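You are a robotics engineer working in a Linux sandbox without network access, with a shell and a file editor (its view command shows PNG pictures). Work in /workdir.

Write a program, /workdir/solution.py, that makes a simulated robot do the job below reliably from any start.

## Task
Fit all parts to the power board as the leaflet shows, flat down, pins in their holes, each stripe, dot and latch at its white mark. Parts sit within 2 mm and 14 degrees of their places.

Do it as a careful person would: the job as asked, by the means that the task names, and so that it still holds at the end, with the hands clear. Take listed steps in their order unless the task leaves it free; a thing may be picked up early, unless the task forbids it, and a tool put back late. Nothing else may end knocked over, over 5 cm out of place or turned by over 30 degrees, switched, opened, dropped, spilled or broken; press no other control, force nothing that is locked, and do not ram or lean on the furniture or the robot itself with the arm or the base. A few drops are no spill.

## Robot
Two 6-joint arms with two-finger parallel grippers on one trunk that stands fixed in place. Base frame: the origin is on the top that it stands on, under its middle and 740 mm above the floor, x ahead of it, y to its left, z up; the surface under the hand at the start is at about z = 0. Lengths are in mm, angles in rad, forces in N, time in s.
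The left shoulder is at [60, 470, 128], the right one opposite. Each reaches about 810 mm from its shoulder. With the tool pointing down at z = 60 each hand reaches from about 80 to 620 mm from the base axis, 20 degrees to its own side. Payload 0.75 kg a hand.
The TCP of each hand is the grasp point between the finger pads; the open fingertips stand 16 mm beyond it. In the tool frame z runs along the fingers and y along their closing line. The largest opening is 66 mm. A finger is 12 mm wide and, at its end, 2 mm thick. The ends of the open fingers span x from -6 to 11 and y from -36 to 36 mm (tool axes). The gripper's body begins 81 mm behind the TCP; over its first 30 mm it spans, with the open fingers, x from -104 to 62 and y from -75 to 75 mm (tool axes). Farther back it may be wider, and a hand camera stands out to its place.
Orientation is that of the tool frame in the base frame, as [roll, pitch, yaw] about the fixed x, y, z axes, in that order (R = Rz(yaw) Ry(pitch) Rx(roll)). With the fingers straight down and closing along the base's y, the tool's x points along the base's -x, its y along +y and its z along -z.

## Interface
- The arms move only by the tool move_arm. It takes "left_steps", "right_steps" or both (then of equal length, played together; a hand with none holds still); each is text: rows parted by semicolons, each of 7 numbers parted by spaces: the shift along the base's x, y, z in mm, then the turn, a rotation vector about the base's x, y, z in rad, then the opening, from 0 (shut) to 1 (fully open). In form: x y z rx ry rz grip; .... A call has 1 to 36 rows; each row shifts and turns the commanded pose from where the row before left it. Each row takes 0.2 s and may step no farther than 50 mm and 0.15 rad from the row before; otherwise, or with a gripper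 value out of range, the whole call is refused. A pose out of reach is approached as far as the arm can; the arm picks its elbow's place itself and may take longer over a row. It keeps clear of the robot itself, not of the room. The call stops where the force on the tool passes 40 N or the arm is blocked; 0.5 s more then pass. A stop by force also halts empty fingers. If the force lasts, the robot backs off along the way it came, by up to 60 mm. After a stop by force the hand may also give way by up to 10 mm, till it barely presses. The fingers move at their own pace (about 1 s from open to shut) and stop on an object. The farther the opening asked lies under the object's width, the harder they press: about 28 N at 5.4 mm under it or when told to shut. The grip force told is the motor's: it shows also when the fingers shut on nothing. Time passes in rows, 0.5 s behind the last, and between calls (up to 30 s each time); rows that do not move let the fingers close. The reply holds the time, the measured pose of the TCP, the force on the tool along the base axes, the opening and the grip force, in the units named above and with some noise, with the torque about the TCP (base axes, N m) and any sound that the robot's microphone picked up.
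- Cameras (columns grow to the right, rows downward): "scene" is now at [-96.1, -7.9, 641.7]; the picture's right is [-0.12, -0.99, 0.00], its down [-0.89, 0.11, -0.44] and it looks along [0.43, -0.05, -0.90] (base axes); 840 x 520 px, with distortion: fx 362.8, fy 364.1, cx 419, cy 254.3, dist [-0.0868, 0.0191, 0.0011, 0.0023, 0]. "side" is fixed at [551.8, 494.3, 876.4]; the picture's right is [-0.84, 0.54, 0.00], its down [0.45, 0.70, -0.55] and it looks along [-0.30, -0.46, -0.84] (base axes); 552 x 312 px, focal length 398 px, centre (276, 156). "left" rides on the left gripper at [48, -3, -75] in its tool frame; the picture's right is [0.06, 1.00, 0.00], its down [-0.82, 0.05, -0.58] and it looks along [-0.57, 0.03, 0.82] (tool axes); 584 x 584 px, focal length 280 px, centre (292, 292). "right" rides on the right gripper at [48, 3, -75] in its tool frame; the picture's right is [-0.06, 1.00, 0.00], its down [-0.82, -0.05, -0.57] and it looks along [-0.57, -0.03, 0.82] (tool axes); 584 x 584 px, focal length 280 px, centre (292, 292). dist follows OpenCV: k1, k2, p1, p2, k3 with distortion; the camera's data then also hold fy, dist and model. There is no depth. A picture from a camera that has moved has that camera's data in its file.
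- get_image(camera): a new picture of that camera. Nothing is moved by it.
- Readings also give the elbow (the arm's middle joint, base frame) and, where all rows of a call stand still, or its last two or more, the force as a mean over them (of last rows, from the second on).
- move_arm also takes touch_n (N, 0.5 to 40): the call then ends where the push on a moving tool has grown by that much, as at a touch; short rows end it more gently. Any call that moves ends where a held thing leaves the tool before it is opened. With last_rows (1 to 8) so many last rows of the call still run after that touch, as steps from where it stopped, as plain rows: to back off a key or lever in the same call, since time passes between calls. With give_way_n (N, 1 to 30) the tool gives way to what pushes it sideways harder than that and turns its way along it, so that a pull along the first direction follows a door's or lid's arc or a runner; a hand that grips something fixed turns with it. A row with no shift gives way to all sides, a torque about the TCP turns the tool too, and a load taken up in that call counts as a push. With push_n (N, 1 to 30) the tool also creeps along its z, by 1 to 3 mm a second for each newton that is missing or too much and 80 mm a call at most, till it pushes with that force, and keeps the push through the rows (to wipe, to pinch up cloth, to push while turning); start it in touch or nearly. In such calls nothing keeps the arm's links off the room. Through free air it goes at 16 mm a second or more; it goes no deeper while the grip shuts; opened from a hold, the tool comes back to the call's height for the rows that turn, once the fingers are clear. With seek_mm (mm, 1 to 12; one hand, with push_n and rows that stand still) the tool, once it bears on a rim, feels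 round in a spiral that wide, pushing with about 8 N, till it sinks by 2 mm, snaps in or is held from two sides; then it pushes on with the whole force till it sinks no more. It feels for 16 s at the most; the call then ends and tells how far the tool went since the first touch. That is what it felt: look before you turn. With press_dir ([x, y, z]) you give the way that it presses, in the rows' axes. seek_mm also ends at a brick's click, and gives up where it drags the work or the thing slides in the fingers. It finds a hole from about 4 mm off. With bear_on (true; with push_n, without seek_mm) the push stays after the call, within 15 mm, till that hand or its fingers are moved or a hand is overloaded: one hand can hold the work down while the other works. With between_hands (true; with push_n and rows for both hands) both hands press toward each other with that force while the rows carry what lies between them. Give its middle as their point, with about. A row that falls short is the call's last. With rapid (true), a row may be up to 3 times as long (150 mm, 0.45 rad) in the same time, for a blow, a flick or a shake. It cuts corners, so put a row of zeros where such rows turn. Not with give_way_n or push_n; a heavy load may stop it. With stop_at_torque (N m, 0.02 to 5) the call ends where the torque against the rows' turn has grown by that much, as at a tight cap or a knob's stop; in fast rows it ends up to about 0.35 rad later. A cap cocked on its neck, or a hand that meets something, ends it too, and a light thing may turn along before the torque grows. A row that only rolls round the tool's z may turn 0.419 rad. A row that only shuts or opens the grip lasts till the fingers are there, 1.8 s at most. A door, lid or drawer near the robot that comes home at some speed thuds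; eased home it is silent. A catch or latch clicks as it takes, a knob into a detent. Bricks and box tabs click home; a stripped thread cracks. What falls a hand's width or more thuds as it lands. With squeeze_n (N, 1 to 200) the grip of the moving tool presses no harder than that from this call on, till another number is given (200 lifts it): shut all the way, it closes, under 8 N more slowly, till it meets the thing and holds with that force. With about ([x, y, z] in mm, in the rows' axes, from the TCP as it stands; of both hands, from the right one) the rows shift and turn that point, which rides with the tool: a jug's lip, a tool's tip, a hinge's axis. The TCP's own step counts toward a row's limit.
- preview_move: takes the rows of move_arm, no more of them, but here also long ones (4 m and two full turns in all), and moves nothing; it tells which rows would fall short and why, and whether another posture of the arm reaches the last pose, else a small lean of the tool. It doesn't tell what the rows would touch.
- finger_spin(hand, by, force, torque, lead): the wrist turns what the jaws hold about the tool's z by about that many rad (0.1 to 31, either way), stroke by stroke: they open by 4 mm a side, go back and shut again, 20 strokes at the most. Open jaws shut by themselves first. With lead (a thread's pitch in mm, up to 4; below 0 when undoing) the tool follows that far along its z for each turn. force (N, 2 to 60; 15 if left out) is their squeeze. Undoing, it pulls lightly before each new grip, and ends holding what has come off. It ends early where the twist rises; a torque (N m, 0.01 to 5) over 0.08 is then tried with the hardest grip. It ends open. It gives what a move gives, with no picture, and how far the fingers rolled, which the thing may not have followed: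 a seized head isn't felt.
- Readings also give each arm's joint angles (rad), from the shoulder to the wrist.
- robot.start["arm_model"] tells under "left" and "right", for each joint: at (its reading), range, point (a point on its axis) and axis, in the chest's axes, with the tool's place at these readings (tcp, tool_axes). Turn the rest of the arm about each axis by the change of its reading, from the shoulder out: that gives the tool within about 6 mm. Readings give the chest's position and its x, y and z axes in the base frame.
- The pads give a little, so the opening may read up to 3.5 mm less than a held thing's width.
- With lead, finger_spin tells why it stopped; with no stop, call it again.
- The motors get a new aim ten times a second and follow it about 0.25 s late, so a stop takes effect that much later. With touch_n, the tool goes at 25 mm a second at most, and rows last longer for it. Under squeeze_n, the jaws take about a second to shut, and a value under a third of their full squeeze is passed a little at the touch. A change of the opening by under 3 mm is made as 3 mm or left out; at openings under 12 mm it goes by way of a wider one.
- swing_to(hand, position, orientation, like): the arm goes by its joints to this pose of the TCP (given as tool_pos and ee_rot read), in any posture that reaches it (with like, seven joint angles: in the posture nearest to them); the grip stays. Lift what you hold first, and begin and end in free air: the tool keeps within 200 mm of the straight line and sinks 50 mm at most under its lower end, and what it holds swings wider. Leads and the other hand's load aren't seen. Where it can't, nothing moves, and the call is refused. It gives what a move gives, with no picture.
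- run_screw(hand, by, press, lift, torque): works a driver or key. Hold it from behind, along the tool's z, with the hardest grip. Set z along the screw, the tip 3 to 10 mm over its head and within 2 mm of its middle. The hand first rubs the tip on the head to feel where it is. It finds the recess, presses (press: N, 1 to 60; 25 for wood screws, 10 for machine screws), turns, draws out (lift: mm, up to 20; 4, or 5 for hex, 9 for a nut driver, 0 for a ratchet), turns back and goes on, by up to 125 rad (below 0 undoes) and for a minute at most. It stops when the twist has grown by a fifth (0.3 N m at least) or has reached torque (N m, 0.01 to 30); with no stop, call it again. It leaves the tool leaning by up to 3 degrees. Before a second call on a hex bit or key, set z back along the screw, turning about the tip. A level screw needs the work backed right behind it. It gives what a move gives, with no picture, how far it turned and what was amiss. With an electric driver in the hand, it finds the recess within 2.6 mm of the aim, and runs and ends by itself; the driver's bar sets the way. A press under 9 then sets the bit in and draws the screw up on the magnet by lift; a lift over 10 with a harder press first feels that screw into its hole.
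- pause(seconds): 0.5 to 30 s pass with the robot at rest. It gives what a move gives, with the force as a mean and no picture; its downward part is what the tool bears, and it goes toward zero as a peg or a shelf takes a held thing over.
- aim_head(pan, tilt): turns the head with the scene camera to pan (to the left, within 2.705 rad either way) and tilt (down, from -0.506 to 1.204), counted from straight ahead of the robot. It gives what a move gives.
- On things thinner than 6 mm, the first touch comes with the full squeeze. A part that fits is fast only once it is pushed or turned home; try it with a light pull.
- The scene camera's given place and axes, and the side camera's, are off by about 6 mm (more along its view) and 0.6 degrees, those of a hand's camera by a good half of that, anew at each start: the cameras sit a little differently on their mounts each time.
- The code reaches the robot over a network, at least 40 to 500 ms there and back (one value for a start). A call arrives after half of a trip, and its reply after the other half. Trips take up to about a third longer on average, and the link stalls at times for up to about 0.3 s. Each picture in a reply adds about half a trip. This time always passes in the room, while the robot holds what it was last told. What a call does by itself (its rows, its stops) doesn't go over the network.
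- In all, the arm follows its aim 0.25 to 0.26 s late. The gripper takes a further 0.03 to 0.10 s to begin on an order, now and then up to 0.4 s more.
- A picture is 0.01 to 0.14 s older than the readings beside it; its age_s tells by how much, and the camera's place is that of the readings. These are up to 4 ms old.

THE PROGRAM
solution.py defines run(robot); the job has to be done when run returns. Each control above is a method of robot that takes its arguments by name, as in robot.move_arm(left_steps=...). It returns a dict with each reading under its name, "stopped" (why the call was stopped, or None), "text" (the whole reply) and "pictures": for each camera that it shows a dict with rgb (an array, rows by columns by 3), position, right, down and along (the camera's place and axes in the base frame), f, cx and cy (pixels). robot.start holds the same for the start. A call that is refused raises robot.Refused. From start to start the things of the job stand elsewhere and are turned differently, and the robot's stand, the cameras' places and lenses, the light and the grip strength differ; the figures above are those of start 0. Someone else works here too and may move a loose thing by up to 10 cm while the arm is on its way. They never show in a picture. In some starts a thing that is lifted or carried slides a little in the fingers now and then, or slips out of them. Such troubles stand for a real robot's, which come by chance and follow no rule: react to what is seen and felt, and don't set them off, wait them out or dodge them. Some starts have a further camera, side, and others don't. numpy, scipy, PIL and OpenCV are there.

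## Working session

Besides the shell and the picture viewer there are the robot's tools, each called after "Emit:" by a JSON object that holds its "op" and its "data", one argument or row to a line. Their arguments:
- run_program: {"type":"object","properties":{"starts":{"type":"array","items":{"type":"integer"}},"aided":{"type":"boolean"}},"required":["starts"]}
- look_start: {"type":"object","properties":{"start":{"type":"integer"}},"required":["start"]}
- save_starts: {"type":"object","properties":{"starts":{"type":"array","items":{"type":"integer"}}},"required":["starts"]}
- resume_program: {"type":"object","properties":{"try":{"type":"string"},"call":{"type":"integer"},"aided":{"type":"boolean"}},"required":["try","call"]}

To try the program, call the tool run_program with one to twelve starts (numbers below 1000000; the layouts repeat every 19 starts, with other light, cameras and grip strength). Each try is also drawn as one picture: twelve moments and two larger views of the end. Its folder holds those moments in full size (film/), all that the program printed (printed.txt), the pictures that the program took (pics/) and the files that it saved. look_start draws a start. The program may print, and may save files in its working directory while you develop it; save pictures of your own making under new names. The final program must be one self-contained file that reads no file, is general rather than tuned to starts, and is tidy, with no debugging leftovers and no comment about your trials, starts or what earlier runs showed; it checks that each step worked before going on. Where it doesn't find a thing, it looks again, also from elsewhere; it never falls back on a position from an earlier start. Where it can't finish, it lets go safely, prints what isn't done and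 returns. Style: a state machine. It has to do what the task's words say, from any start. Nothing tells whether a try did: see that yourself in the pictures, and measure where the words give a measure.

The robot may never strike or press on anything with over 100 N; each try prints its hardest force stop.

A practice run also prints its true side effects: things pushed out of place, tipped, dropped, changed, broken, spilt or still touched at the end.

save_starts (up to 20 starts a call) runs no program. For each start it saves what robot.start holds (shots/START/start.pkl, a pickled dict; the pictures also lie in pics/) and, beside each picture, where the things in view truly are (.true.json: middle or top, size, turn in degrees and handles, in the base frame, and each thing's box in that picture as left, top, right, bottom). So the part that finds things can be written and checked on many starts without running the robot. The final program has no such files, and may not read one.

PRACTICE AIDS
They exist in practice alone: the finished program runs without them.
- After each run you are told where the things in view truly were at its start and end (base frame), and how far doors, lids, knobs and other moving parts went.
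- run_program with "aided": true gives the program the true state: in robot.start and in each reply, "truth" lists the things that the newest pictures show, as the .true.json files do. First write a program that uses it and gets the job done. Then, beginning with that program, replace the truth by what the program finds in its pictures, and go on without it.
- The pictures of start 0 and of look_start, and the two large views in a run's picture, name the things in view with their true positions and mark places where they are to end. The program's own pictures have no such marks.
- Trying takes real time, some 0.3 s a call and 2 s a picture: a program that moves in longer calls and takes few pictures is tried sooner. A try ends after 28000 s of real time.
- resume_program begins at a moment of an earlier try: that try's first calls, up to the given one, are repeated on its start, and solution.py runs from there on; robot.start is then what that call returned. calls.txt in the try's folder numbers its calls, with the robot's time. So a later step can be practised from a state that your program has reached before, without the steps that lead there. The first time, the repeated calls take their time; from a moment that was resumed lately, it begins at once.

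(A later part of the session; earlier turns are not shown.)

```bash
cd /workdir; cat src/70_job.py | head -420
```

```text
# ---------------------------------------------------------------- the job

# Doubts of a part's pose (mm, rad): one that rests, in the base's axes, and one that is held, in the tool's.
RESTING = (1.5, 1.5, 0.2, 0.01, 0.01, 0.05)
GRIPPED = (0.4, 1.0, 0.4, 0.02, 0.04, 0.02)
SLIPPED = (3.0, 1.0, 3.0, 0.05, 0.3, 0.05)
SURVEY_SPOTS = [(120, 60), (130, 230), (120, 360), (-20, 370), (-160, 330), (-200, 200), (-190, 60)]


class Job:
    """The state machine. Each state is a method that does one step, checks it and gives the next state."""
    PATIENCE = 10  # setbacks over one place

    def __init__(self, robot):
        self.robot, self.rng, self.print = robot, np.random.default_rng(0), Print()
        self.arms = [Arm(robot, name) for name in SIDES]
        self.room = self.arm = self.place = self.part = self.step = None
        self.hold = None  # the part's pose in the tool frame, while it is held
        self.setbacks = collections.Counter()
        self.shunned = collections.defaultdict(list)  # for each kind, where a close look did not find it
        self.reviews = 0

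    def run(self):
        state = self.prepare
        while state:
            note(state=state, job=self) #D
            try:
                state = state()
            except (Setback, self.robot.Refused) as setback:
                note('SETBACK', state.__name__, setback) #D
                self.setbacks[self.place] += 1
                state = self.recover if self.setbacks[self.place] < 2 * self.PATIENCE else self.finish

    # ------------------------------------------------------------ looking

    def use(self, arm):
        """Makes this arm the one at work, and parks the other."""
        if self.arm not in (None, arm):
            self.arm.travel(self.room.blocks(), Arm.PARK)
        self.arm = arm

    def look_at(self, target, ranges, cost):
        """A view of the target from a posture that is free, easy and cheap by this cost of joints and eye."""
        arm, blocks = self.arm, self.room.blocks()
        wary = blocks + [slab(pose(), (2000, 2000), 35)]
        q, eyes = arm.viewpoints(target, ranges, self.rng)
        costs = arm.strain(q) + cost(np.nan_to_num(q), unit(eyes - target))
        for _ in range(8):
            k, _ = cheapest(costs, lambda some: np.where(arm.clearance(wary, q[some]) < AMPLE, np.inf, 0))
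            path = None if k is None else arm.route(blocks, q[k])
            if path is not None:
                arm.move(path)
                return arm.look()
            costs[k] = np.inf
        raise Setback('no view')

    def look_down_at(self, target):
        return self.look_at(target, (250, 280), lambda q, up: 0.15 * abs(q - self.arm.q).max(1) + 8 * (1 - up[:, 2]))

    def look_round(self, target, count, views=(), steep=0.75):
        """Close views of the target, each from another side."""
        views = list(views)

        def cost(q, up):
            alike = sum((up @ unit(view.pose[:3, 3] - target)).clip(0) ** 6 for view in views)
            return 0.2 * abs(q - self.arm.q).max(1) + 2.5 * alike + 8 * (steep - up[:, 2]).clip(0)

        while len(views) < count:
            views.append(self.look_at(target, (130, 160), cost))
        return views

    def sweep(self, arm):
        """Views from above of this arm's half of the work area."""
        self.use(arm)
        return [self.look_down_at(carry(self.room.station, (x, y * arm.side, 10))) for x, y in SURVEY_SPOTS]

    def seek_board(self, view):
        """The camera's pose over the board, which may be well off its guess, or None."""
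        board, told = self.room.board, view.pose
        _, found, scale = self.print.search(view, board, 60, np.radians(np.arange(-9, 10, 3)), (0.88, 0.94, 1, 1.06, 1.13))
        found[:3, 3] = told[:3, 3] + (found[:3, 3] - told[:3, 3]) / scale
        view.pose = board @ inv(found) @ told
        points, _ = self.print.register(view, board, (20, 0.1))
        camera, view.pose = inv(board) @ view.pose, told
        return camera if len(points) > 25 else None

    def loose(self, kind):
        return [part for part in self.room.parts if part.shape.kind == kind and not part.place]

    def open_places(self):
        return [place for place in PLACES if all(part.place != place for part in self.room.parts)]

    def discover(self, chart, kind, count, *barred):
        known = [part.block for part in self.room.parts] + self.room.fixtures() + self.shunned[kind] + list(barred)
        found = chart.find(shapes()[kind], count, known + [slab(pose(), (25, 900), 100)], self.rng)
        note('found', kind, [(p.shape.kind[:7], round(p.quality, 1), p.middle.round()) for p in found]) #D
        self.room.parts += found

    # ------------------------------------------------------------ states: getting to know the place

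    def prepare(self):
        """Parks the arms, and finds the board and the station with the head's camera."""
        for arm in self.arms:
            arm.swing(Arm.PARK)
        self.arm = None
        for pan, tilt in ((0, 1.1), (0.3, 1.0), (-0.3, 1.0), (0, 0.85)):
            self.robot.aim_head(pan=pan, tilt=tilt)
            view = View(self.robot.get_image(camera='scene')['pictures']['scene'])
            score, board, _ = self.print.search(view, pose(p=(310, 0, BOARD_Z)), 180, np.radians(np.arange(0, 360, 4)))
            if score > 0.6:
                view.gain = balance([view], board)
                station, share = find_station([view], 2.0, np.radians(np.arange(-20, 21)))
                if share > 0.6:
                    self.room = Room(station, board)
                    return self.calibrate
        raise Setback('the board is not to be seen')

    def calibrate(self):
        """Learns where the hands truly are from their views of the board, and surveys the parts."""
        sightings, views = [], {}
        for arm in self.arms:
            self.use(arm)
            mine = []

            def cost(q, up):
                apart = lengths((q[:, None] - [view.q for view in mine + [arm]]) * [2, 1, 1, 1, 1, 0.6]).min(1)
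                return 0.5 * abs(q - arm.q).max(1) - apart.clip(0, 1.2) * bool(mine) + 3 * (0.75 - up[:, 2]).clip(0)

            for _ in range(14):
                target = carry(self.room.board, self.rng.uniform(-1, 1, 3) * (50, 30, 0))
                view = self.look_at(target, (230, 270) if len(mine) < 2 else (170, 240), cost)
                camera = self.seek_board(view)
                if camera is not None:
                    mine.append(view)
                    sightings.append((arm, view.q, camera))
                    self.room.board, misses = calibrate(self.arms, sightings, self.room.board)
                    if (misses[-len(mine):] < 3).sum() >= 8:
                        break
            else:
                raise Setback('the arm could not be measured')
            note('calibrated', arm.name, misses.round(1)) #D
            arm.gain = balance(mine, self.room.board)
            views[arm] = mine + self.sweep(arm)
        for arm, view in ((arm, view) for arm in views for view in views[arm]):
            view.tool, view.gain = arm.tool_at(view.q), arm.gain
            view.pose = view.tool @ arm.mount
        self.views = sum(views.values(), [])
        return self.survey

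    def survey(self):
        """Finds the station's edges and the parts in the views."""
        views, self.views = self.views, None
        self.room.station, _ = find_station(views, 1.0, yaw_of(self.room.station) + np.radians(np.arange(-3, 3.1, 0.25)))
        self.room.slits = [slit for side in SLITS for slit in find_slits(views, self.room.station, side)]
        chart = Chart(self.room, views)
        for kind in KINDS:
            lacking = sum(place.kind == kind for place in PLACES) - len(self.loose(kind))
            if lacking > 0:
                self.discover(chart, kind, lacking, Block(self.room.board, (*BOARD_HALF + 14, 60)))
        return self.choose

    # ------------------------------------------------------------ states: one part

    def choose(self):
        """Takes the next place of the leaflet, and the nearest part for it."""
        places = [place for place in self.open_places() if self.setbacks[place] < self.PATIENCE]
        if not places:
            return self.review
        self.place = places[0]
        seat = (self.room.board @ self.place.pose)[:3, 3]
        self.part = min(self.loose(self.place.kind), default=None,
                        key=lambda part: norm(part.middle - seat) - 300 * part.named)
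        return self.examine if self.part else self.search

    def search(self):
        """Looks for a part that is not where it was: round that spot first, then everywhere."""
        kind = self.place.kind
        if self.part:
            spot = self.part.middle
            self.room.parts.remove(self.part)
            self.part, before = None, len(self.loose(kind))
            views = [self.look_down_at(spot * (1, 1, 0) + shift) for shift in 60 * rz(np.arange(3) * 2.1)[:, :, 0]]
            self.discover(Chart(self.room, views), kind, 1)
            if len(self.loose(kind)) > before:
                return self.choose
        if not self.loose(kind):
            self.room.parts = [part for part in self.room.parts if part.named or part.quality > 2.5]
            arms = sorted(self.arms, key=lambda arm: arm is not self.arm)
            views = [view for arm in arms for view in [*self.sweep(arm), self.look_down_at(self.room.board[:3, 3])]]
            self.discover(Chart(self.room, views), kind, 1)
        if not self.loose(kind):
            self.shunned[kind].clear()
            self.setbacks[self.place] += 2
            raise Setback(f'the {kind} is not to be seen')
        return self.choose

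    def examine(self):
        """Finds from close by how the part lies."""
        part, shape = self.part, self.part.shape
        step = plan(self.room, self.arms, part, self.place, self.rng)
        self.use(step.arm if step.cost < np.inf else self.arms[int(part.middle[1] < 0)])
        views = self.look_round(part.middle, 3)
        floor = float(self.room.floor_at(part.middle))
        where = views, shape, part.middle, 12, floor, self.rng, [part.pose]
        seen = identify(*where, rivals=not part.named)
        last = follow(views[-1:], seen.shape, seen.pose, RESTING, floor=floor)
        note('examined', seen.shape.kind, 'q %.1f last %.1f tilt %.0f' % (seen.quality, last.quality, np.degrees(np.arccos(seen.pose[2, 2]))), #D
             seen.middle, 'moved', seen.middle - part.middle, '%.0f' % np.degrees(turned_by(shape, seen.pose, part.pose)), fit=(seen.shape.kind, seen.pose, 3)) #D
        if min(seen.quality, last.quality + 0.7) < seen.shape.poor:
            self.shunned[shape.kind].append(Block(pose(p=part.middle), (8, 8, 40)))
            self.setbacks[self.place] += 1
            return self.search
        if seen.shape is not shape:
            part.shape, part.pose, part.named = seen.shape, seen.pose, True
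            return self.choose
        upright = seen.pose[2, 2] > 0.8
        if shape.round and shape.two_way and upright:
            part.spun = part.spun and part.named and part.pose[2, 2] > 0.8
            R = turn_onto(part.pose[:3, 2], seen.pose[:3, 2]) @ part.pose[:3, :3]
            seen.pose = pose(R, seen.pose[:3, 3])
        else:
            part.spun = True
        part.pose, part.quality, part.named, part.read = seen.pose, seen.quality, True, upright
        return self.grasp

    def grasp(self):
        """Takes the part, keeping it in sight on the way down, and lifts it."""
        part, shape = self.part, self.part.shape
        step = plan(self.room, self.arms, part, self.place, self.rng)
        if step.cost == np.inf:
            raise Setback('no way to grip it')
        self.use(step.arm)
        arm, floor = self.arm, float(self.room.floor_at(part.middle))
        note('plan', arm.name, 'cost %.1f' % step.cost, 'final' if step.final else 'rest %.0f' % step.end[2, 2], 'open %.1f' % step.opening, #D
             'closing', step.grip[:3, 1], 'tilt %.0f' % np.degrees(np.arccos(-(part.pose @ step.grip)[2, 2]))) #D

        def goal(height):
            tool = part.pose @ step.grip
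            return moved(tool, height * way_out(tool))

        def keep_in_sight():
            fit = follow([arm.look()], shape, part.pose, RESTING, floor=floor)
            note(' sight q %.1f' % fit.quality, gap(fit.pose, part.pose) * [1, 1, 1, 57, 57, 57], fit=(shape.kind, fit.pose, 1)) #D
            if fit.quality < shape.poor - 0.7:
                raise Setback('it is not where it was')
            part.pose = fit.pose

        arm.grip = step.opening
        arm.travel(self.room.blocks(), arm.joints_for(goal(HOVER)))
        keep_in_sight()
        arm.line(goal(16))
        keep_in_sight()
        for height in (6, 0):
            arm.nudge(gap(goal(height), arm.tool)[:3])
        miss = gap(arm.tool, goal(0))
        note(' arrived', miss[:3] @ arm.tool[:3, :3], miss[3:] * 57, 'dz %.1f' % miss[2], arm.reply[arm.name + '_wrist_force']) #D
        keep_in_sight()
        if miss[2] > 3.5:
            self.room.failures.append(goal(0))
            raise Setback('the fingers did not get down')
        hold = inv(arm.tool) @ part.pose
        arm.set_grip(0)
        self.hold = squared(shape, hold)
        note(' shut %.1f of %.1f' % (arm.opening, width_in(shape, inv(self.hold))), arm.reply[arm.name + '_grip_force']) #D
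        if not self.holding():
            self.room.failures.append(goal(0))
            raise Setback('the fingers shut on nothing')
        arm.line(moved(arm.tool, HOVER * EZ))
        self.see_hold(arm.look(), first=True)
        return self.carry

    def holding(self):
        """Whether the part is still between the fingers; if so, the room is told where it is."""
        if self.hold is not None and self.arm.opening < 5:
            self.hold = None
        if self.hold is None:
            self.arm.load = np.zeros((0, 3))
        else:
            self.arm.load, self.part.pose = carry(self.hold, self.part.shape.hull), self.arm.tool @ self.hold
        return self.hold is not None

    def see_hold(self, view, first=False):
        """Corrects by a view how the part sits in the fingers; gives how it seems to sit now."""
        if not self.holding():
            raise Setback('it slipped out')
        shape, tool, guess = self.part.shape, self.arm.tool, self.part.pose
        fit = follow([view], shape, guess, GRIPPED, tool[:3, :3], held=True)
        shift = norm(carry(fit.pose, shape.middle) - self.part.middle)
        slipped = fit.quality < 0.8 * self.part.quality or shift > 1.2
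        note(' hold q %.1f' % fit.quality, np.kron(np.eye(2), tool[:3, :3].T) @ gap(fit.pose @ pose(p=shape.middle), guess @ pose(p=shape.middle)) * [1, 1, 1, 57, 57, 57], 'open %.1f' % self.arm.opening, fit=(shape.kind, fit.pose, 1)) #D
        if slipped:
            fits = [follow([view], shape, moved(guess, spin=angle * tool[:3, 1]), SLIPPED, tool[:3, :3], held=True)
                    for angle in (0, -0.2, 0.2)]
            other = max(fits, key=lambda fit: fit.score)
            note('  slip? q %.1f' % other.quality, other.score / fit.score, np.kron(np.eye(2), tool[:3, :3].T) @ gap(other.pose @ pose(p=shape.middle), guess @ pose(p=shape.middle)) * [1, 1, 1, 57, 57, 57]) #D
            if other.score > 1.15 * fit.score and other.quality > shape.poor - 0.4:
                fit = other
        if first or slipped:
            self.hold, self.part.quality = inv(tool) @ fit.pose, fit.quality
            self.holding()
        return inv(tool) @ fit.pose

    def carry(self):
        """Decides where the held part goes, and brings it over there."""
        arm, part = self.arm, self.part
        self.step = Planner(self.room, self.arms, part, self.place, arm).first_step()
        note('carry', 'cost %.1f' % self.step.cost, 'final' if self.step.final else 'rest %.0f' % self.step.end[2, 2], self.step.end[:3, 3]) #D
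        if self.step.cost == np.inf:
            raise Setback('no way on with this grip')
        arm.travel(self.room.blocks(part), arm.joints_for(moved(self.step.end @ inv(self.hold), HOVER * EZ)))
        if self.step.final:
            return self.insert
        return self.stand if self.step.end[2, 2] > 0.9 and not part.shape.stands else self.set_down

    def let_go(self, room):
        arm = self.arm
        self.holding()
        before = arm.tool #D
        arm.set_grip(width_in(self.part.shape, inv(self.hold)) + room)
        self.hold = None
        self.holding()
        opened = arm.tool #D
        goal = moved(arm.tool, 12 * way_out(arm.tool))
        arm.line(goal)
        note(' let go', arm.opening, gap(opened, before)[:3], 'lift', gap(arm.tool, goal) * [1, 1, 1, 57, 57, 57]) #D
        arm.line(moved(goal, (HOVER - 12) * way_out(goal)))

    def way_to(self, end, view):
        """The tool's pose at which the held part would be at end, and the part's way there."""
        hold = self.see_hold(view)
        note(' miss', gap(self.arm.tool @ hold, end) * [1, 1, 1, 57, 57, 57], self.arm.reply[self.arm.name + '_wrist_force']) #D
        return end @ inv(hold), gap(end, self.arm.tool @ hold)[:3]

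    def set_down(self):
        """Rests the part on a floor, so that it can be taken another way."""
        arm, end = self.arm, self.step.end
        arm.line(moved(self.way_to(end, arm.look())[0], 14 * EZ))
        goal = self.way_to(end, arm.look())[0]
        for height in (4, -0.7):
            arm.nudge((gap(goal, arm.tool)[2] + height) * EZ)
        note(' down', gap(arm.tool @ self.hold, end) * [1, 1, 1, 57, 57, 57], arm.reply[arm.name + '_wrist_force']) #D
        self.let_go(PICK_ROOM)
        self.setbacks[self.place] += 0.5
        return self.choose

    def feed(self, aim):
        """Lowers the part, slides it to and fro till its pins drop in, and pushes it home."""
        arm, down = self.arm, [0, 0, -1]
        arm.line(moved(aim()[0], 17 * EZ))
        for height in (8, 2):
            arm.nudge(aim()[1] + height * EZ)
        for attempt in range(12):
            way = aim()[1]
            if way[2] > -1.5:
                note('in after', attempt) #D
                return arm.play([np.zeros(6)] * 4, push_n=7, press_dir=down)
            beyond = min(0.4 * attempt, 2.2) * rz(2.6 * attempt)[:, 0]
            arm.nudge(way * (1, 1, 0) + beyond, stride=0.7, rest=6, push_n=4, press_dir=down)
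        self.room.failures.append(arm.tool)
        raise Setback('the pins did not drop in')

    def stand(self):
        """Stands the part in a slit of the foam, so that it can be taken from above."""
        self.feed(lambda: self.way_to(self.step.end, self.arm.look()))
        self.let_go(PICK_ROOM)
        self.setbacks[self.place] += 0.5
        return self.choose

    def insert(self):
        """Puts the part into its holes, by the print round them."""
        on_board = inv(self.room.board) @ self.step.end

        def aim():
            view = self.arm.look()
            board, count = self.print.track(view, self.room.board, carry(self.room.board, on_board[:3, 3]), 3)
            note(' board', count, gap(board @ on_board, self.room.board @ on_board)[[0, 1, 5]] * [1, 1, 57]) #D
            if count < 3:
                raise Setback('the print is not to be seen')
            self.room.shift_board(board)
            return self.way_to(board @ on_board, view)

        self.feed(aim)
        self.let_go(BOARD_ROOM)
        return self.check

    def seated(self, part, place, views):
        seat = self.room.board @ place.pose
        if part.shape.two_way and seat[:3, 0] @ part.pose[:3, 0] < 0:
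            seat = seat @ pose(rz(np.pi))
        fit = locate(views, part.shape, carry(seat, part.shape.middle), 3, BOARD_Z, self.rng, [seat])
        miss = gap(fit.pose @ pose(p=part.shape.middle), seat @ pose(p=part.shape.middle))
        note('CHECK', place.label, 'q %.1f' % fit.quality, miss * [1, 1, 1, 57, 57, 57], fit=(part.shape.kind, fit.pose, len(views))) #D
        part.pose = fit.pose
        spin = not (part.shape.round and part.shape.two_way)
        return (fit.quality > part.shape.poor - 0.7 and norm(miss[:2]) < 1.8 and miss[2] < 1.8
                and turned_by(part.shape, fit.pose, seat, spin) < 0.22)

    def check(self):
        """Makes sure that the part sits flat at its place, the right way round."""
        views = self.look_round(self.part.middle, 2, [self.arm.look()], steep=0.8)
        if not self.seated(self.part, self.place, views):
            raise Setback('it does not sit right')
        self.part.place = self.place
        return self.choose

    # ------------------------------------------------------------ states: setbacks and the end

    def recover(self):
        """Gets the hand clear, and takes the work up again."""
        if self.room is None or not self.room.parts and self.place is None:
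            return self.prepare
        arm = self.arm
        if not self.holding() and arm.grip < 5:
            arm.set_grip(30)
        if arm.clearance(self.room.blocks(*[self.part] * self.holding()), arm.q) < AMPLE:
            arm.line(moved(arm.tool, HOVER * way_out(arm.tool)))
        if self.holding():
            self.see_hold(arm.look())
```

```bash
cd /workdir; tail -32 src/70_job.py; cat src/50_arm.py src/45_room.py
```

```text
        if arm.clearance(self.room.blocks(*[self.part] * self.holding()), arm.q) < AMPLE:
            arm.line(moved(arm.tool, HOVER * way_out(arm.tool)))
        if self.holding():
            self.see_hold(arm.look())
            return self.carry
        return self.choose

    def review(self):
        return self.finish

    def finish(self):
        if self.room:
            self.arm.travel(self.room.blocks(), Arm.PARK)
        undone = [place.label for place in (self.open_places() if self.room else PLACES)]
        print('Not fitted: ' + ', '.join(undone) if undone else 'All parts are fitted.')


def squared(shape, hold):
    """How a part that lay so between the open fingers sits once they have shut on it."""
    closing = hold[1, :3]
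    if shape.round and abs(closing[2]) < 0.7:
        normal = unit(closing * (1, 1, 0))
    else:
        normal = np.sign(closing) * (abs(closing) == abs(closing).max())
    R = turn_onto(hold[:3, :3] @ normal, EY) @ hold[:3, :3]
    across = (shape.hull - shape.middle) @ R[1]
    middle = carry(hold, shape.middle) * (1, 0, 1) - EY * (across.max() + across.min()) / 2
    return pose(R, middle - R @ shape.middle)


def run(robot):
    Job(robot).run()


# ---------------------------------------------------------------- one arm

FULL_OPENING = 66.0


class Setback(Exception):
    """A step did not go as planned."""


def twist_at(point, origin, axes):
    """How a shift along, and a turn about, these axes at origin move a pose at point."""
    J = np.zeros((6, 6))
    J[:3, :3] = J[3:, 3:] = axes
    J[:3, 3:] = np.cross(axes.T, point - origin).T
    return J


def cheapest(costs, penalties, batch=24, limit=np.inf):
    """The index with the least sum of cost and penalty, and that sum; penalties are dear to work out."""
    order, best = np.argsort(costs), None
    for first in range(0, len(order), batch):
        some = order[first:first + batch]
        some = some[costs[some] < limit]
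        if not len(some):
            break
        totals = costs[some] + penalties(some)
        if totals.min() < limit:
            best, limit = some[totals.argmin()], totals.min()
    return best, limit


class Arm:
    """An arm. Its joint angles are as the motors read them; its poses are the true ones, once calibrated."""
    PARK = np.array([0.1, -0.2, 1.55, 0, 1.7, 0])

    def __init__(self, robot, name):
        self.robot, self.name, self.side = robot, name, SIDES[name]
        self.errors = np.zeros(18)  # of its base (6), its joints' zeros (6) and its camera's mount (6)
        self.bias = np.zeros(6)  # of the joints' readings against those that come with a picture
        self.edge = np.zeros(6)  # where each joint's command lies in its play, from -1 to 1
        self.grip, self.gain = FULL_OPENING, np.ones(3)
        self.load = np.zeros((0, 3))  # the corners of what it holds, in the tool frame
        self.take(robot.start)

    def take(self, reply):
        self.reply, self.opening = reply, reply[self.name + '_opening']
        self.q = np.delete(reply[self.name + '_joint angles'], 2) + self.bias

    def tool_at(self, q):
        return small(self.errors[:6]) @ forward(self.side, q + self.errors[6:12])

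    def joints_for(self, T):
        return inverse(self.side, inv(small(self.errors[:6])) @ T) - self.errors[6:12]

    @property
    def mount(self):
        return small(self.errors[12:]) @ camera_mount(self.side)

    @property
    def tool(self):
        return self.tool_at(self.q)

    def look(self):
        view = View(self.robot.get_image(camera=self.name)['pictures'][self.name])
        change = wrap(inverse(self.side, view.told @ inv(camera_mount(self.side))) - self.q)
        if abs(change).max() < 0.1:
            self.bias, self.q = self.bias + 0.3 * change, self.q + change
        view.q, view.tool, view.opening, view.gain = self.q, self.tool, self.opening, self.gain
        view.pose = view.tool @ self.mount
        note(view=view, arm=self.name) #D
        return view

    def jacobian(self, q, point):
        """How each of the errors moves a pose at this point that rides on the hand."""
        q = q + self.errors[6:12]
        T, elbow, wrist = links(self.side, q)
        s, upper = -self.side, rz(-self.side * q[0])
        fore = upper @ ry(q[1] + q[2])
        axes = np.array([s * EZ, upper[:, 1], upper[:, 1], s * fore[:, 2],
                         (fore @ rz(s * q[3]))[:, 1], s * T[:3, 2]])
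        pivots = np.array([shoulder(self.side)] * 2 + [elbow] + [wrist] * 3)
        return np.c_[twist_at(point, np.zeros(3), np.eye(3)), np.r_[np.cross(axes, point - pivots).T, axes.T],
                     twist_at(point, T[:3, 3], T[:3, :3])]

    def strain(self, q):
        """A cost that grows toward the ends of the joints' ranges and the singular postures."""
        room = np.minimum(q - JOINT_MIN, JOINT_MAX - q)
        room[..., 4] = np.minimum(room[..., 4], q[..., 4] + self.errors[10] - JOINT_MIN[4])
        cost = ((1 - room / (0.1, 0.2, 0.3, 0.5, 0.4, 0.3)).clip(0) ** 2).sum(-1) + 0.15 * q[..., 3] ** 2
        return np.where((room > 0).all(-1), cost, np.inf)

    def limb_clearance(self, blocks, q):
        _, elbow, wrist = links(self.side, q + self.errors[6:12])
        crook = elbow - (rz(-self.side * q[..., 0]) @ ry(q[..., 1]))[..., 0] * UPPER_ARM[0]
        limbs = np.stack([crook, elbow, *(wrist + share * (elbow - wrist) for share in (0.15, 0.3, 0.45, 0.6))], -2)
        return clearance(blocks, carry(small(self.errors[:6]), limbs), np.array([10, 50, 35, 35, 35, 35]))

    def clearance(self, blocks, q):
        """How far the arm and its load keep from the blocks in each of these postures."""
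        points, radii, spread = hand_balls()
        points = carry(self.tool_at(q), np.vstack([points + spread * self.grip_width, self.load]))
        return np.minimum(clearance(blocks, points, np.r_[radii, np.zeros(len(self.load))]),
                          self.limb_clearance(blocks, q))

    @property
    def grip_width(self):
        return max(self.grip, self.opening)

    @staticmethod
    def friction(q):
        """How far gravity takes each joint past its command, and half the play about that."""
        reach = ry(q[1])[0] @ UPPER_ARM
        return (np.array([0, 13.8 + 0.055 * reach, 6.5, 0, 0, 0]) / 1000,
                np.array([3, 15.4 + 0.028 * reach, 8.5, 3, 4.5, 4]) / 1000)

    def command_for(self, q, edge):
        sag, play = self.friction(q)
        return q - sag + play * edge

    def rows(self, start, end, stride):
        for count in itertools.count(1):
            poses = forward(self.side, np.linspace(start, end, count + 1))
            steps = np.c_[np.diff(poses[:, :3, 3], axis=0), turn_vector(poses[1:, :3, :3] @ inv(poses[:-1])[:, :3, :3])]
            if lengths(steps[:, :3]).max() <= stride and lengths(steps[:, 3:]).max() <= 0.14:
                return list(steps)

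    def play(self, steps, **options):
        for first in range(0, len(steps), 36):
            text = '; '.join('%.3f %.3f %.3f %.6f %.6f %.6f %.4f' % (*step, self.grip / FULL_OPENING)
                             for step in steps[first:first + 36])
            self.take(self.robot.move_arm(**{self.name + '_steps': text}, **options))
            if self.reply['stopped'] or 'out of reach' in self.reply['text']:
                self.edge = np.zeros(6)
                raise Setback(self.reply['stopped'] or 'the arm fell short')

    def move(self, path, stride=45.0, share=1.0, rest=0):
        """Goes by the joints through these postures, taking up this share of their play as they reverse."""
        q, edge, steps = self.q, self.edge, []
        aim = self.command_for(q, edge)
        for goal in path:
            turned = np.where(abs(goal - q) > 0.0007, np.sign(goal - q), edge)
            slack = share * (turned - edge) * self.friction(q)[1]
            if abs(slack).max() > 0.01 and abs(goal - q).max() > 0.01:
                steps += self.rows(aim, aim + slack, stride)
                aim, slack = aim + slack, 0
            end = aim + slack + self.command_for(goal, turned) - self.command_for(q, turned)
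            steps += self.rows(aim, end, stride)
            far, aim, q, edge = abs(goal - q) > 0.01, end, goal, turned
        self.play(steps + [np.zeros(6)] * rest)
        sag, play = self.friction(self.q)
        self.edge = np.where(far, edge, ((aim - self.q + sag) / play).clip(-1, 1))

    def line(self, goal, stride=12.0, **options):
        """Goes straight to this pose of the tool."""
        way = gap(goal, self.tool)
        shares = np.linspace(0, 1, 2 + int(norm(way[:3]) / 25))[1:]
        path = self.joints_for(np.array([moved(self.tool, share * way[:3], share * way[3:]) for share in shares]))
        if not abs(np.diff([self.q, *path], axis=0)).max() < 0.8:
            raise Setback('no straight way')
        self.move(path, stride, **options)

    def nudge(self, shift, stride=4.0, share=0.8, rest=0, **options):
        """Makes a short shift without turning, drawn out sideways by what the joints' play will swallow."""
        sag, play = self.friction(self.q)
        aim, step = self.command_for(self.q, self.edge), np.array(shift, float)
        for _ in range(30):
            change = inverse(self.side, moved(forward(self.side, aim), step)) - aim
            real = change - change.clip(-share * play * (1 + self.edge), share * play * (1 - self.edge))
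            step[:2] += 0.8 * (shift - (self.tool_at(self.q + real) - self.tool)[:3, 3])[:2]
        if not norm(step - shift) < 15:
            raise Setback('no straight way')
        count = max(1, math.ceil(norm(step) / stride))
        self.play([np.r_[step / count, 0, 0, 0]] * count + [np.zeros(6)] * rest, **options)
        self.edge = ((aim + change - self.q + sag) / play).clip(-1, 1)

    def set_grip(self, width):
        self.grip = float(np.clip(width, 0, FULL_OPENING))
        self.play([np.zeros(6)])

    def route(self, blocks, goal):
        """Postures that lead to goal with room to spare, or None."""
        least = self.clearance(blocks, np.array([self.q, goal]))
        ends = self.tool_at(np.array([self.q, goal]))
        inward = -unit((ends[:, :3, 3] - shoulder(self.side)) * [1, 1, 0])
        paths = []
        for height, back in ((0, 0), (70, 0), (110, 0), (110, 50), (170, 70), (240, 120)):
            rise = (height - ends[:, 2, 3]).clip(0)
            vias = self.joints_for(moved(ends, rise[:, None] * EZ + back * inward))
            paths.append([self.q, *vias[rise + back > 0], goal])
        paths += [[*path[:2], self.PARK, *path[-2:]] for path in paths[3:]]
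        for path in paths:
            if np.isnan(path).any():
                continue
            postures = np.vstack([np.linspace(a, b, 2 + int(abs(b - a).max() / 0.03)) for a, b in zip(path, path[1:])])
            tips = self.tool_at(postures)[:, :3, 3]
            needed = np.minimum(least - 0.5 + 0.25 * lengths(tips[:, None] - ends[:, :3, 3]), 12).min(1)
            if (self.clearance(blocks, postures) >= needed).all():
                return path[1:]
        return None

    def travel(self, blocks, goal, then=()):
        path = self.route(blocks, goal)
        if path is None:
            raise Setback('no free way')
        self.move([*path, *then])

    def swing(self, q):
        T = forward(self.side, q)
        self.take(self.robot.swing_to(hand=self.name, position=T[:3, 3].tolist(),
                                      orientation=Rotation.from_matrix(T[:3, :3]).as_euler('xyz').tolist(),
                                      like=np.insert(q, 2, 0).tolist()))

    def viewpoints(self, target, ranges, rng, count=700):
        """Postures at random whose camera has the target in view, and where the camera then is."""
        outward = math.atan2(*(target - shoulder(self.side))[1::-1])
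        R = (rz(outward) @ ry(rng.uniform(-0.9, 0.55, count)) @ rx(rng.normal(0, 0.25, count))
             @ rz(rng.uniform(-np.pi, np.pi, count)) @ DOWN)
        seen = unit(np.c_[rng.uniform(-0.1, 0.1, count), rng.uniform(-0.4, 0, count), np.ones(count)])
        local = carry(self.mount, seen * rng.uniform(*ranges, (count, 1)))
        tools = pose(R, target - np.einsum('nij,nj->ni', R, local))
        return self.joints_for(tools), carry(tools, self.mount[:3, 3])


def calibrate(arms, sightings, board):
    """Fits the arms' errors and the board's pose to the cameras' poses as the board showed them."""
    doubt = np.r_[[3] * 3, [0.006] * 3, [0.008, 0.02, 0.02, 0.06, 0.06, 0.06], [4] * 3, [0.008] * 3]
    weight = 1 / np.r_[np.tile(doubt, len(arms)), 100, 100, 1]
    noise, focus = np.repeat([0.15, 0.0006], 3), pose(p=(0, 0, 110))
    for damping in (100, 30, 10, 3, 2, 2):
        A, b, misses = [np.diag(weight)], [-weight * np.r_[np.ravel([a.errors for a in arms]), 0, 0, 0]], []
        for arm, q, camera in sightings:
            expected = arm.tool_at(q) @ arm.mount @ focus
            miss = gap(board @ camera @ focus, expected) / noise
            J, first = np.zeros((6, len(weight))), 18 * arms.index(arm)
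            J[:, first:first + 18] = arm.jacobian(q, expected[:3, 3])
            J[:, -3:] = -twist_at(expected[:3, 3], board[:3, 3], np.eye(3))[:, [0, 1, 5]]
            misses.append(norm(miss) / 6 ** 0.5)
            trust = 1 / math.hypot(1, misses[-1] / damping)
            A.append(trust * J / noise[:, None])
            b.append(trust * miss)
        x = np.linalg.lstsq(np.vstack(A), np.concatenate(b), rcond=None)[0]
        for k, arm in enumerate(arms):
            arm.errors = arm.errors + x[18 * k:18 * k + 18]
        board = moved(board, (x[-3], x[-2], 0), x[-1] * EZ)
    return board, np.array(misses)


# ---------------------------------------------------------------- what is in the way

MAT_Z, FOAM_Z = 8.0, 14.0
MAT_HALF, FOAM_HALF, FOAM_X, FOAM_Y = (150.0, 320.0), (119.0, 81.0), -5.0, 235.0
LEAFLET = pose(ry(math.radians(30)), (168.5, 0, 0))  # on the station, with its x into the sheet
AMPLE = 15.0  # a clearance that is as good as any


@dataclass
class Block:
    """A box or, if round, a drum about its z axis."""
    pose: np.ndarray
    half: np.ndarray
    round: bool = False

    def __post_init__(self):
        self.half = np.array(self.half, float)
        self.span = abs(self.pose[:3, :3]) @ self.half

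    def distance(self, points):
        """How far the points are outside; negative inside."""
        local = abs((points - self.pose[:3, 3]) @ self.pose[:3, :3])
        if self.round:
            local[..., 0], local[..., 1] = np.hypot(local[..., 0], local[..., 1]), 0
        local -= self.half
        return lengths(local.clip(0)) + local.max(-1).clip(None, 0)


def slab(frame, half, top, at=(0, 0), is_round=False):
    """A block that reaches from far under the table up to top."""
    return Block(pose(rz(yaw_of(frame)), (*carry(frame, (*at, 0))[:2], top - 1000)), (*half, 1000), is_round)


def clearance(blocks, points, radii=0.0):
    """The least gap between the blocks and each set of balls, up to AMPLE."""
    flat = points.reshape(-1, 3)
    radii = np.broadcast_to(radii, points.shape[:-1]).ravel()
    low, high = (np.ascontiguousarray(flat.T + sign * (radii + AMPLE)) for sign in (-1, 1))
    gaps = np.full(len(flat), AMPLE)
    for block in blocks:
        near = np.flatnonzero(low[2] < block.pose[2, 3] + block.span[2])
        for axis in (0, 1):
            middle, span = block.pose[axis, 3], block.span[axis]
            near = near[(low[axis, near] < middle + span) & (high[axis, near] > middle - span)]
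        if len(near):
            gaps[near] = np.minimum(gaps[near], block.distance(flat[near]) - radii[near])
    return gaps.reshape(points.shape[:-1]).min(-1)


@functools.cache
def hand_balls():
    """Balls that cover the shut hand and its margin: places, radii and how each moves as it opens."""
    balls = []
    for sign, back in itertools.product((-1, 1), (0, 3, 7, 11, 16, 22, 29, 37, 46, 56, 66, 76, 87)):
        half = min(5.5 + 0.33 * back, 25)
        balls += [(FINGER_X + x, sign * y, FINGER_TIP - back, 0.05 * back, sign / 2)
                  for x in np.linspace(-half, half, 3 if back < 10 else 4) for y in (0.07 * back, 2 + 0.28 * back)]
    rail = [*zip(*grid((-25, -8, 10, 27), np.linspace(-76, 76, 11), [-71])),
            *zip(*grid((-25, 27), np.linspace(-76, 76, 7), [-105]))]
    camera = zip(*grid((38, 60), (-10, 10), (-70, -95)))
    housing = [(x, y, z) for x, z in ((-45, -100), (-62, -97), (-75, -91), (-87, -86), (-97, -102), (-106, -117),
                                      (-85, -130)) for y in (-23, -8, 8, 23)]
    balls += [(*point, 4, 0) for point in (*rail, *camera, *housing)]
    balls += [(0, 0, z, 42, 0) for z in (-130, -165, -200, -235)]
    balls = np.array(balls, float)
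    return balls[:, :3], balls[:, 3], balls[:, 4:] * EY


@dataclass(eq=False)
class Part:
    shape: Shape
    pose: np.ndarray
    quality: float = 0.0  # of the fit that gave its pose
    named: bool = False  # whether a close look has borne out its kind
    read: bool = False  # whether its way round was read from above
    spun: bool = True  # whether its turn about its own axis is known
    place: Place = None  # once it is fitted

    @property
    def middle(self):
        return carry(self.pose, self.shape.middle)

    @property
    def block(self):
        if self.quality < 2 and not self.named:
            return Block(pose(p=self.middle), (self.shape.radius, self.shape.radius, self.shape.radius), True)
        low, high = self.shape.hull.min(0), self.shape.hull.max(0)
        return Block(self.pose @ pose(p=(low + high) / 2), (high - low) / 2, self.shape.round)


class Room:
    """The work station, the board and the parts, as far as they are known."""

    def __init__(self, station, board):
        self.station, self.board, self.parts, self.slits = station, board, [], []
        self.failures = []  # the tool's poses at which a step went wrong

    def shift_board(self, board):
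        self.board = board
        for part in self.parts:
            if part.place:
                part.pose = board @ part.place.pose

    def floors(self):
        """The table, the mat, the two foams and the board in its holder."""
        return [slab(pose(), (2000, 2000), 0), slab(self.station, MAT_HALF, MAT_Z),
                *(slab(self.station, FOAM_HALF, FOAM_Z, (FOAM_X, y)) for y in (-FOAM_Y, FOAM_Y)),
                slab(self.board, BOARD_HALF + 14, BOARD_Z)]

    def floor_at(self, points):
        below = np.asarray(points) * [1, 1, 0] - 20 * EZ
        return np.max([(floor.pose[2, 3] + floor.half[2]) * (floor.distance(below) < 0)
                       for floor in self.floors()], axis=0)

    def fixtures(self):
        """The leaflets, the wall, the rag, the board's clamps, the camera's pole and the arms' feet."""
        return [Block(self.station @ LEAFLET @ pose(p=(200, 0, 0)), (200, 2000, 2000)),
                slab(self.station, (2000, 200), 900, (0, -765)),
                slab(self.station, (150, 120), 45, (0, 510)),
                *(slab(self.board, (7, 7), BOARD_Z + 5, at) for at in corners_of(*-BOARD_HALF, *BOARD_HALF)),
                Block(pose(), (42, 42, 2000), True), slab(pose(), (56, 56), 25, is_round=True),
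                *(slab(pose(p=shoulder(side)), (110, 110), 170, is_round=True) for side in SIDES.values())]

    def blocks(self, *without):
        return self.floors() + self.fixtures() + [part.block for part in self.parts if part not in without]
```

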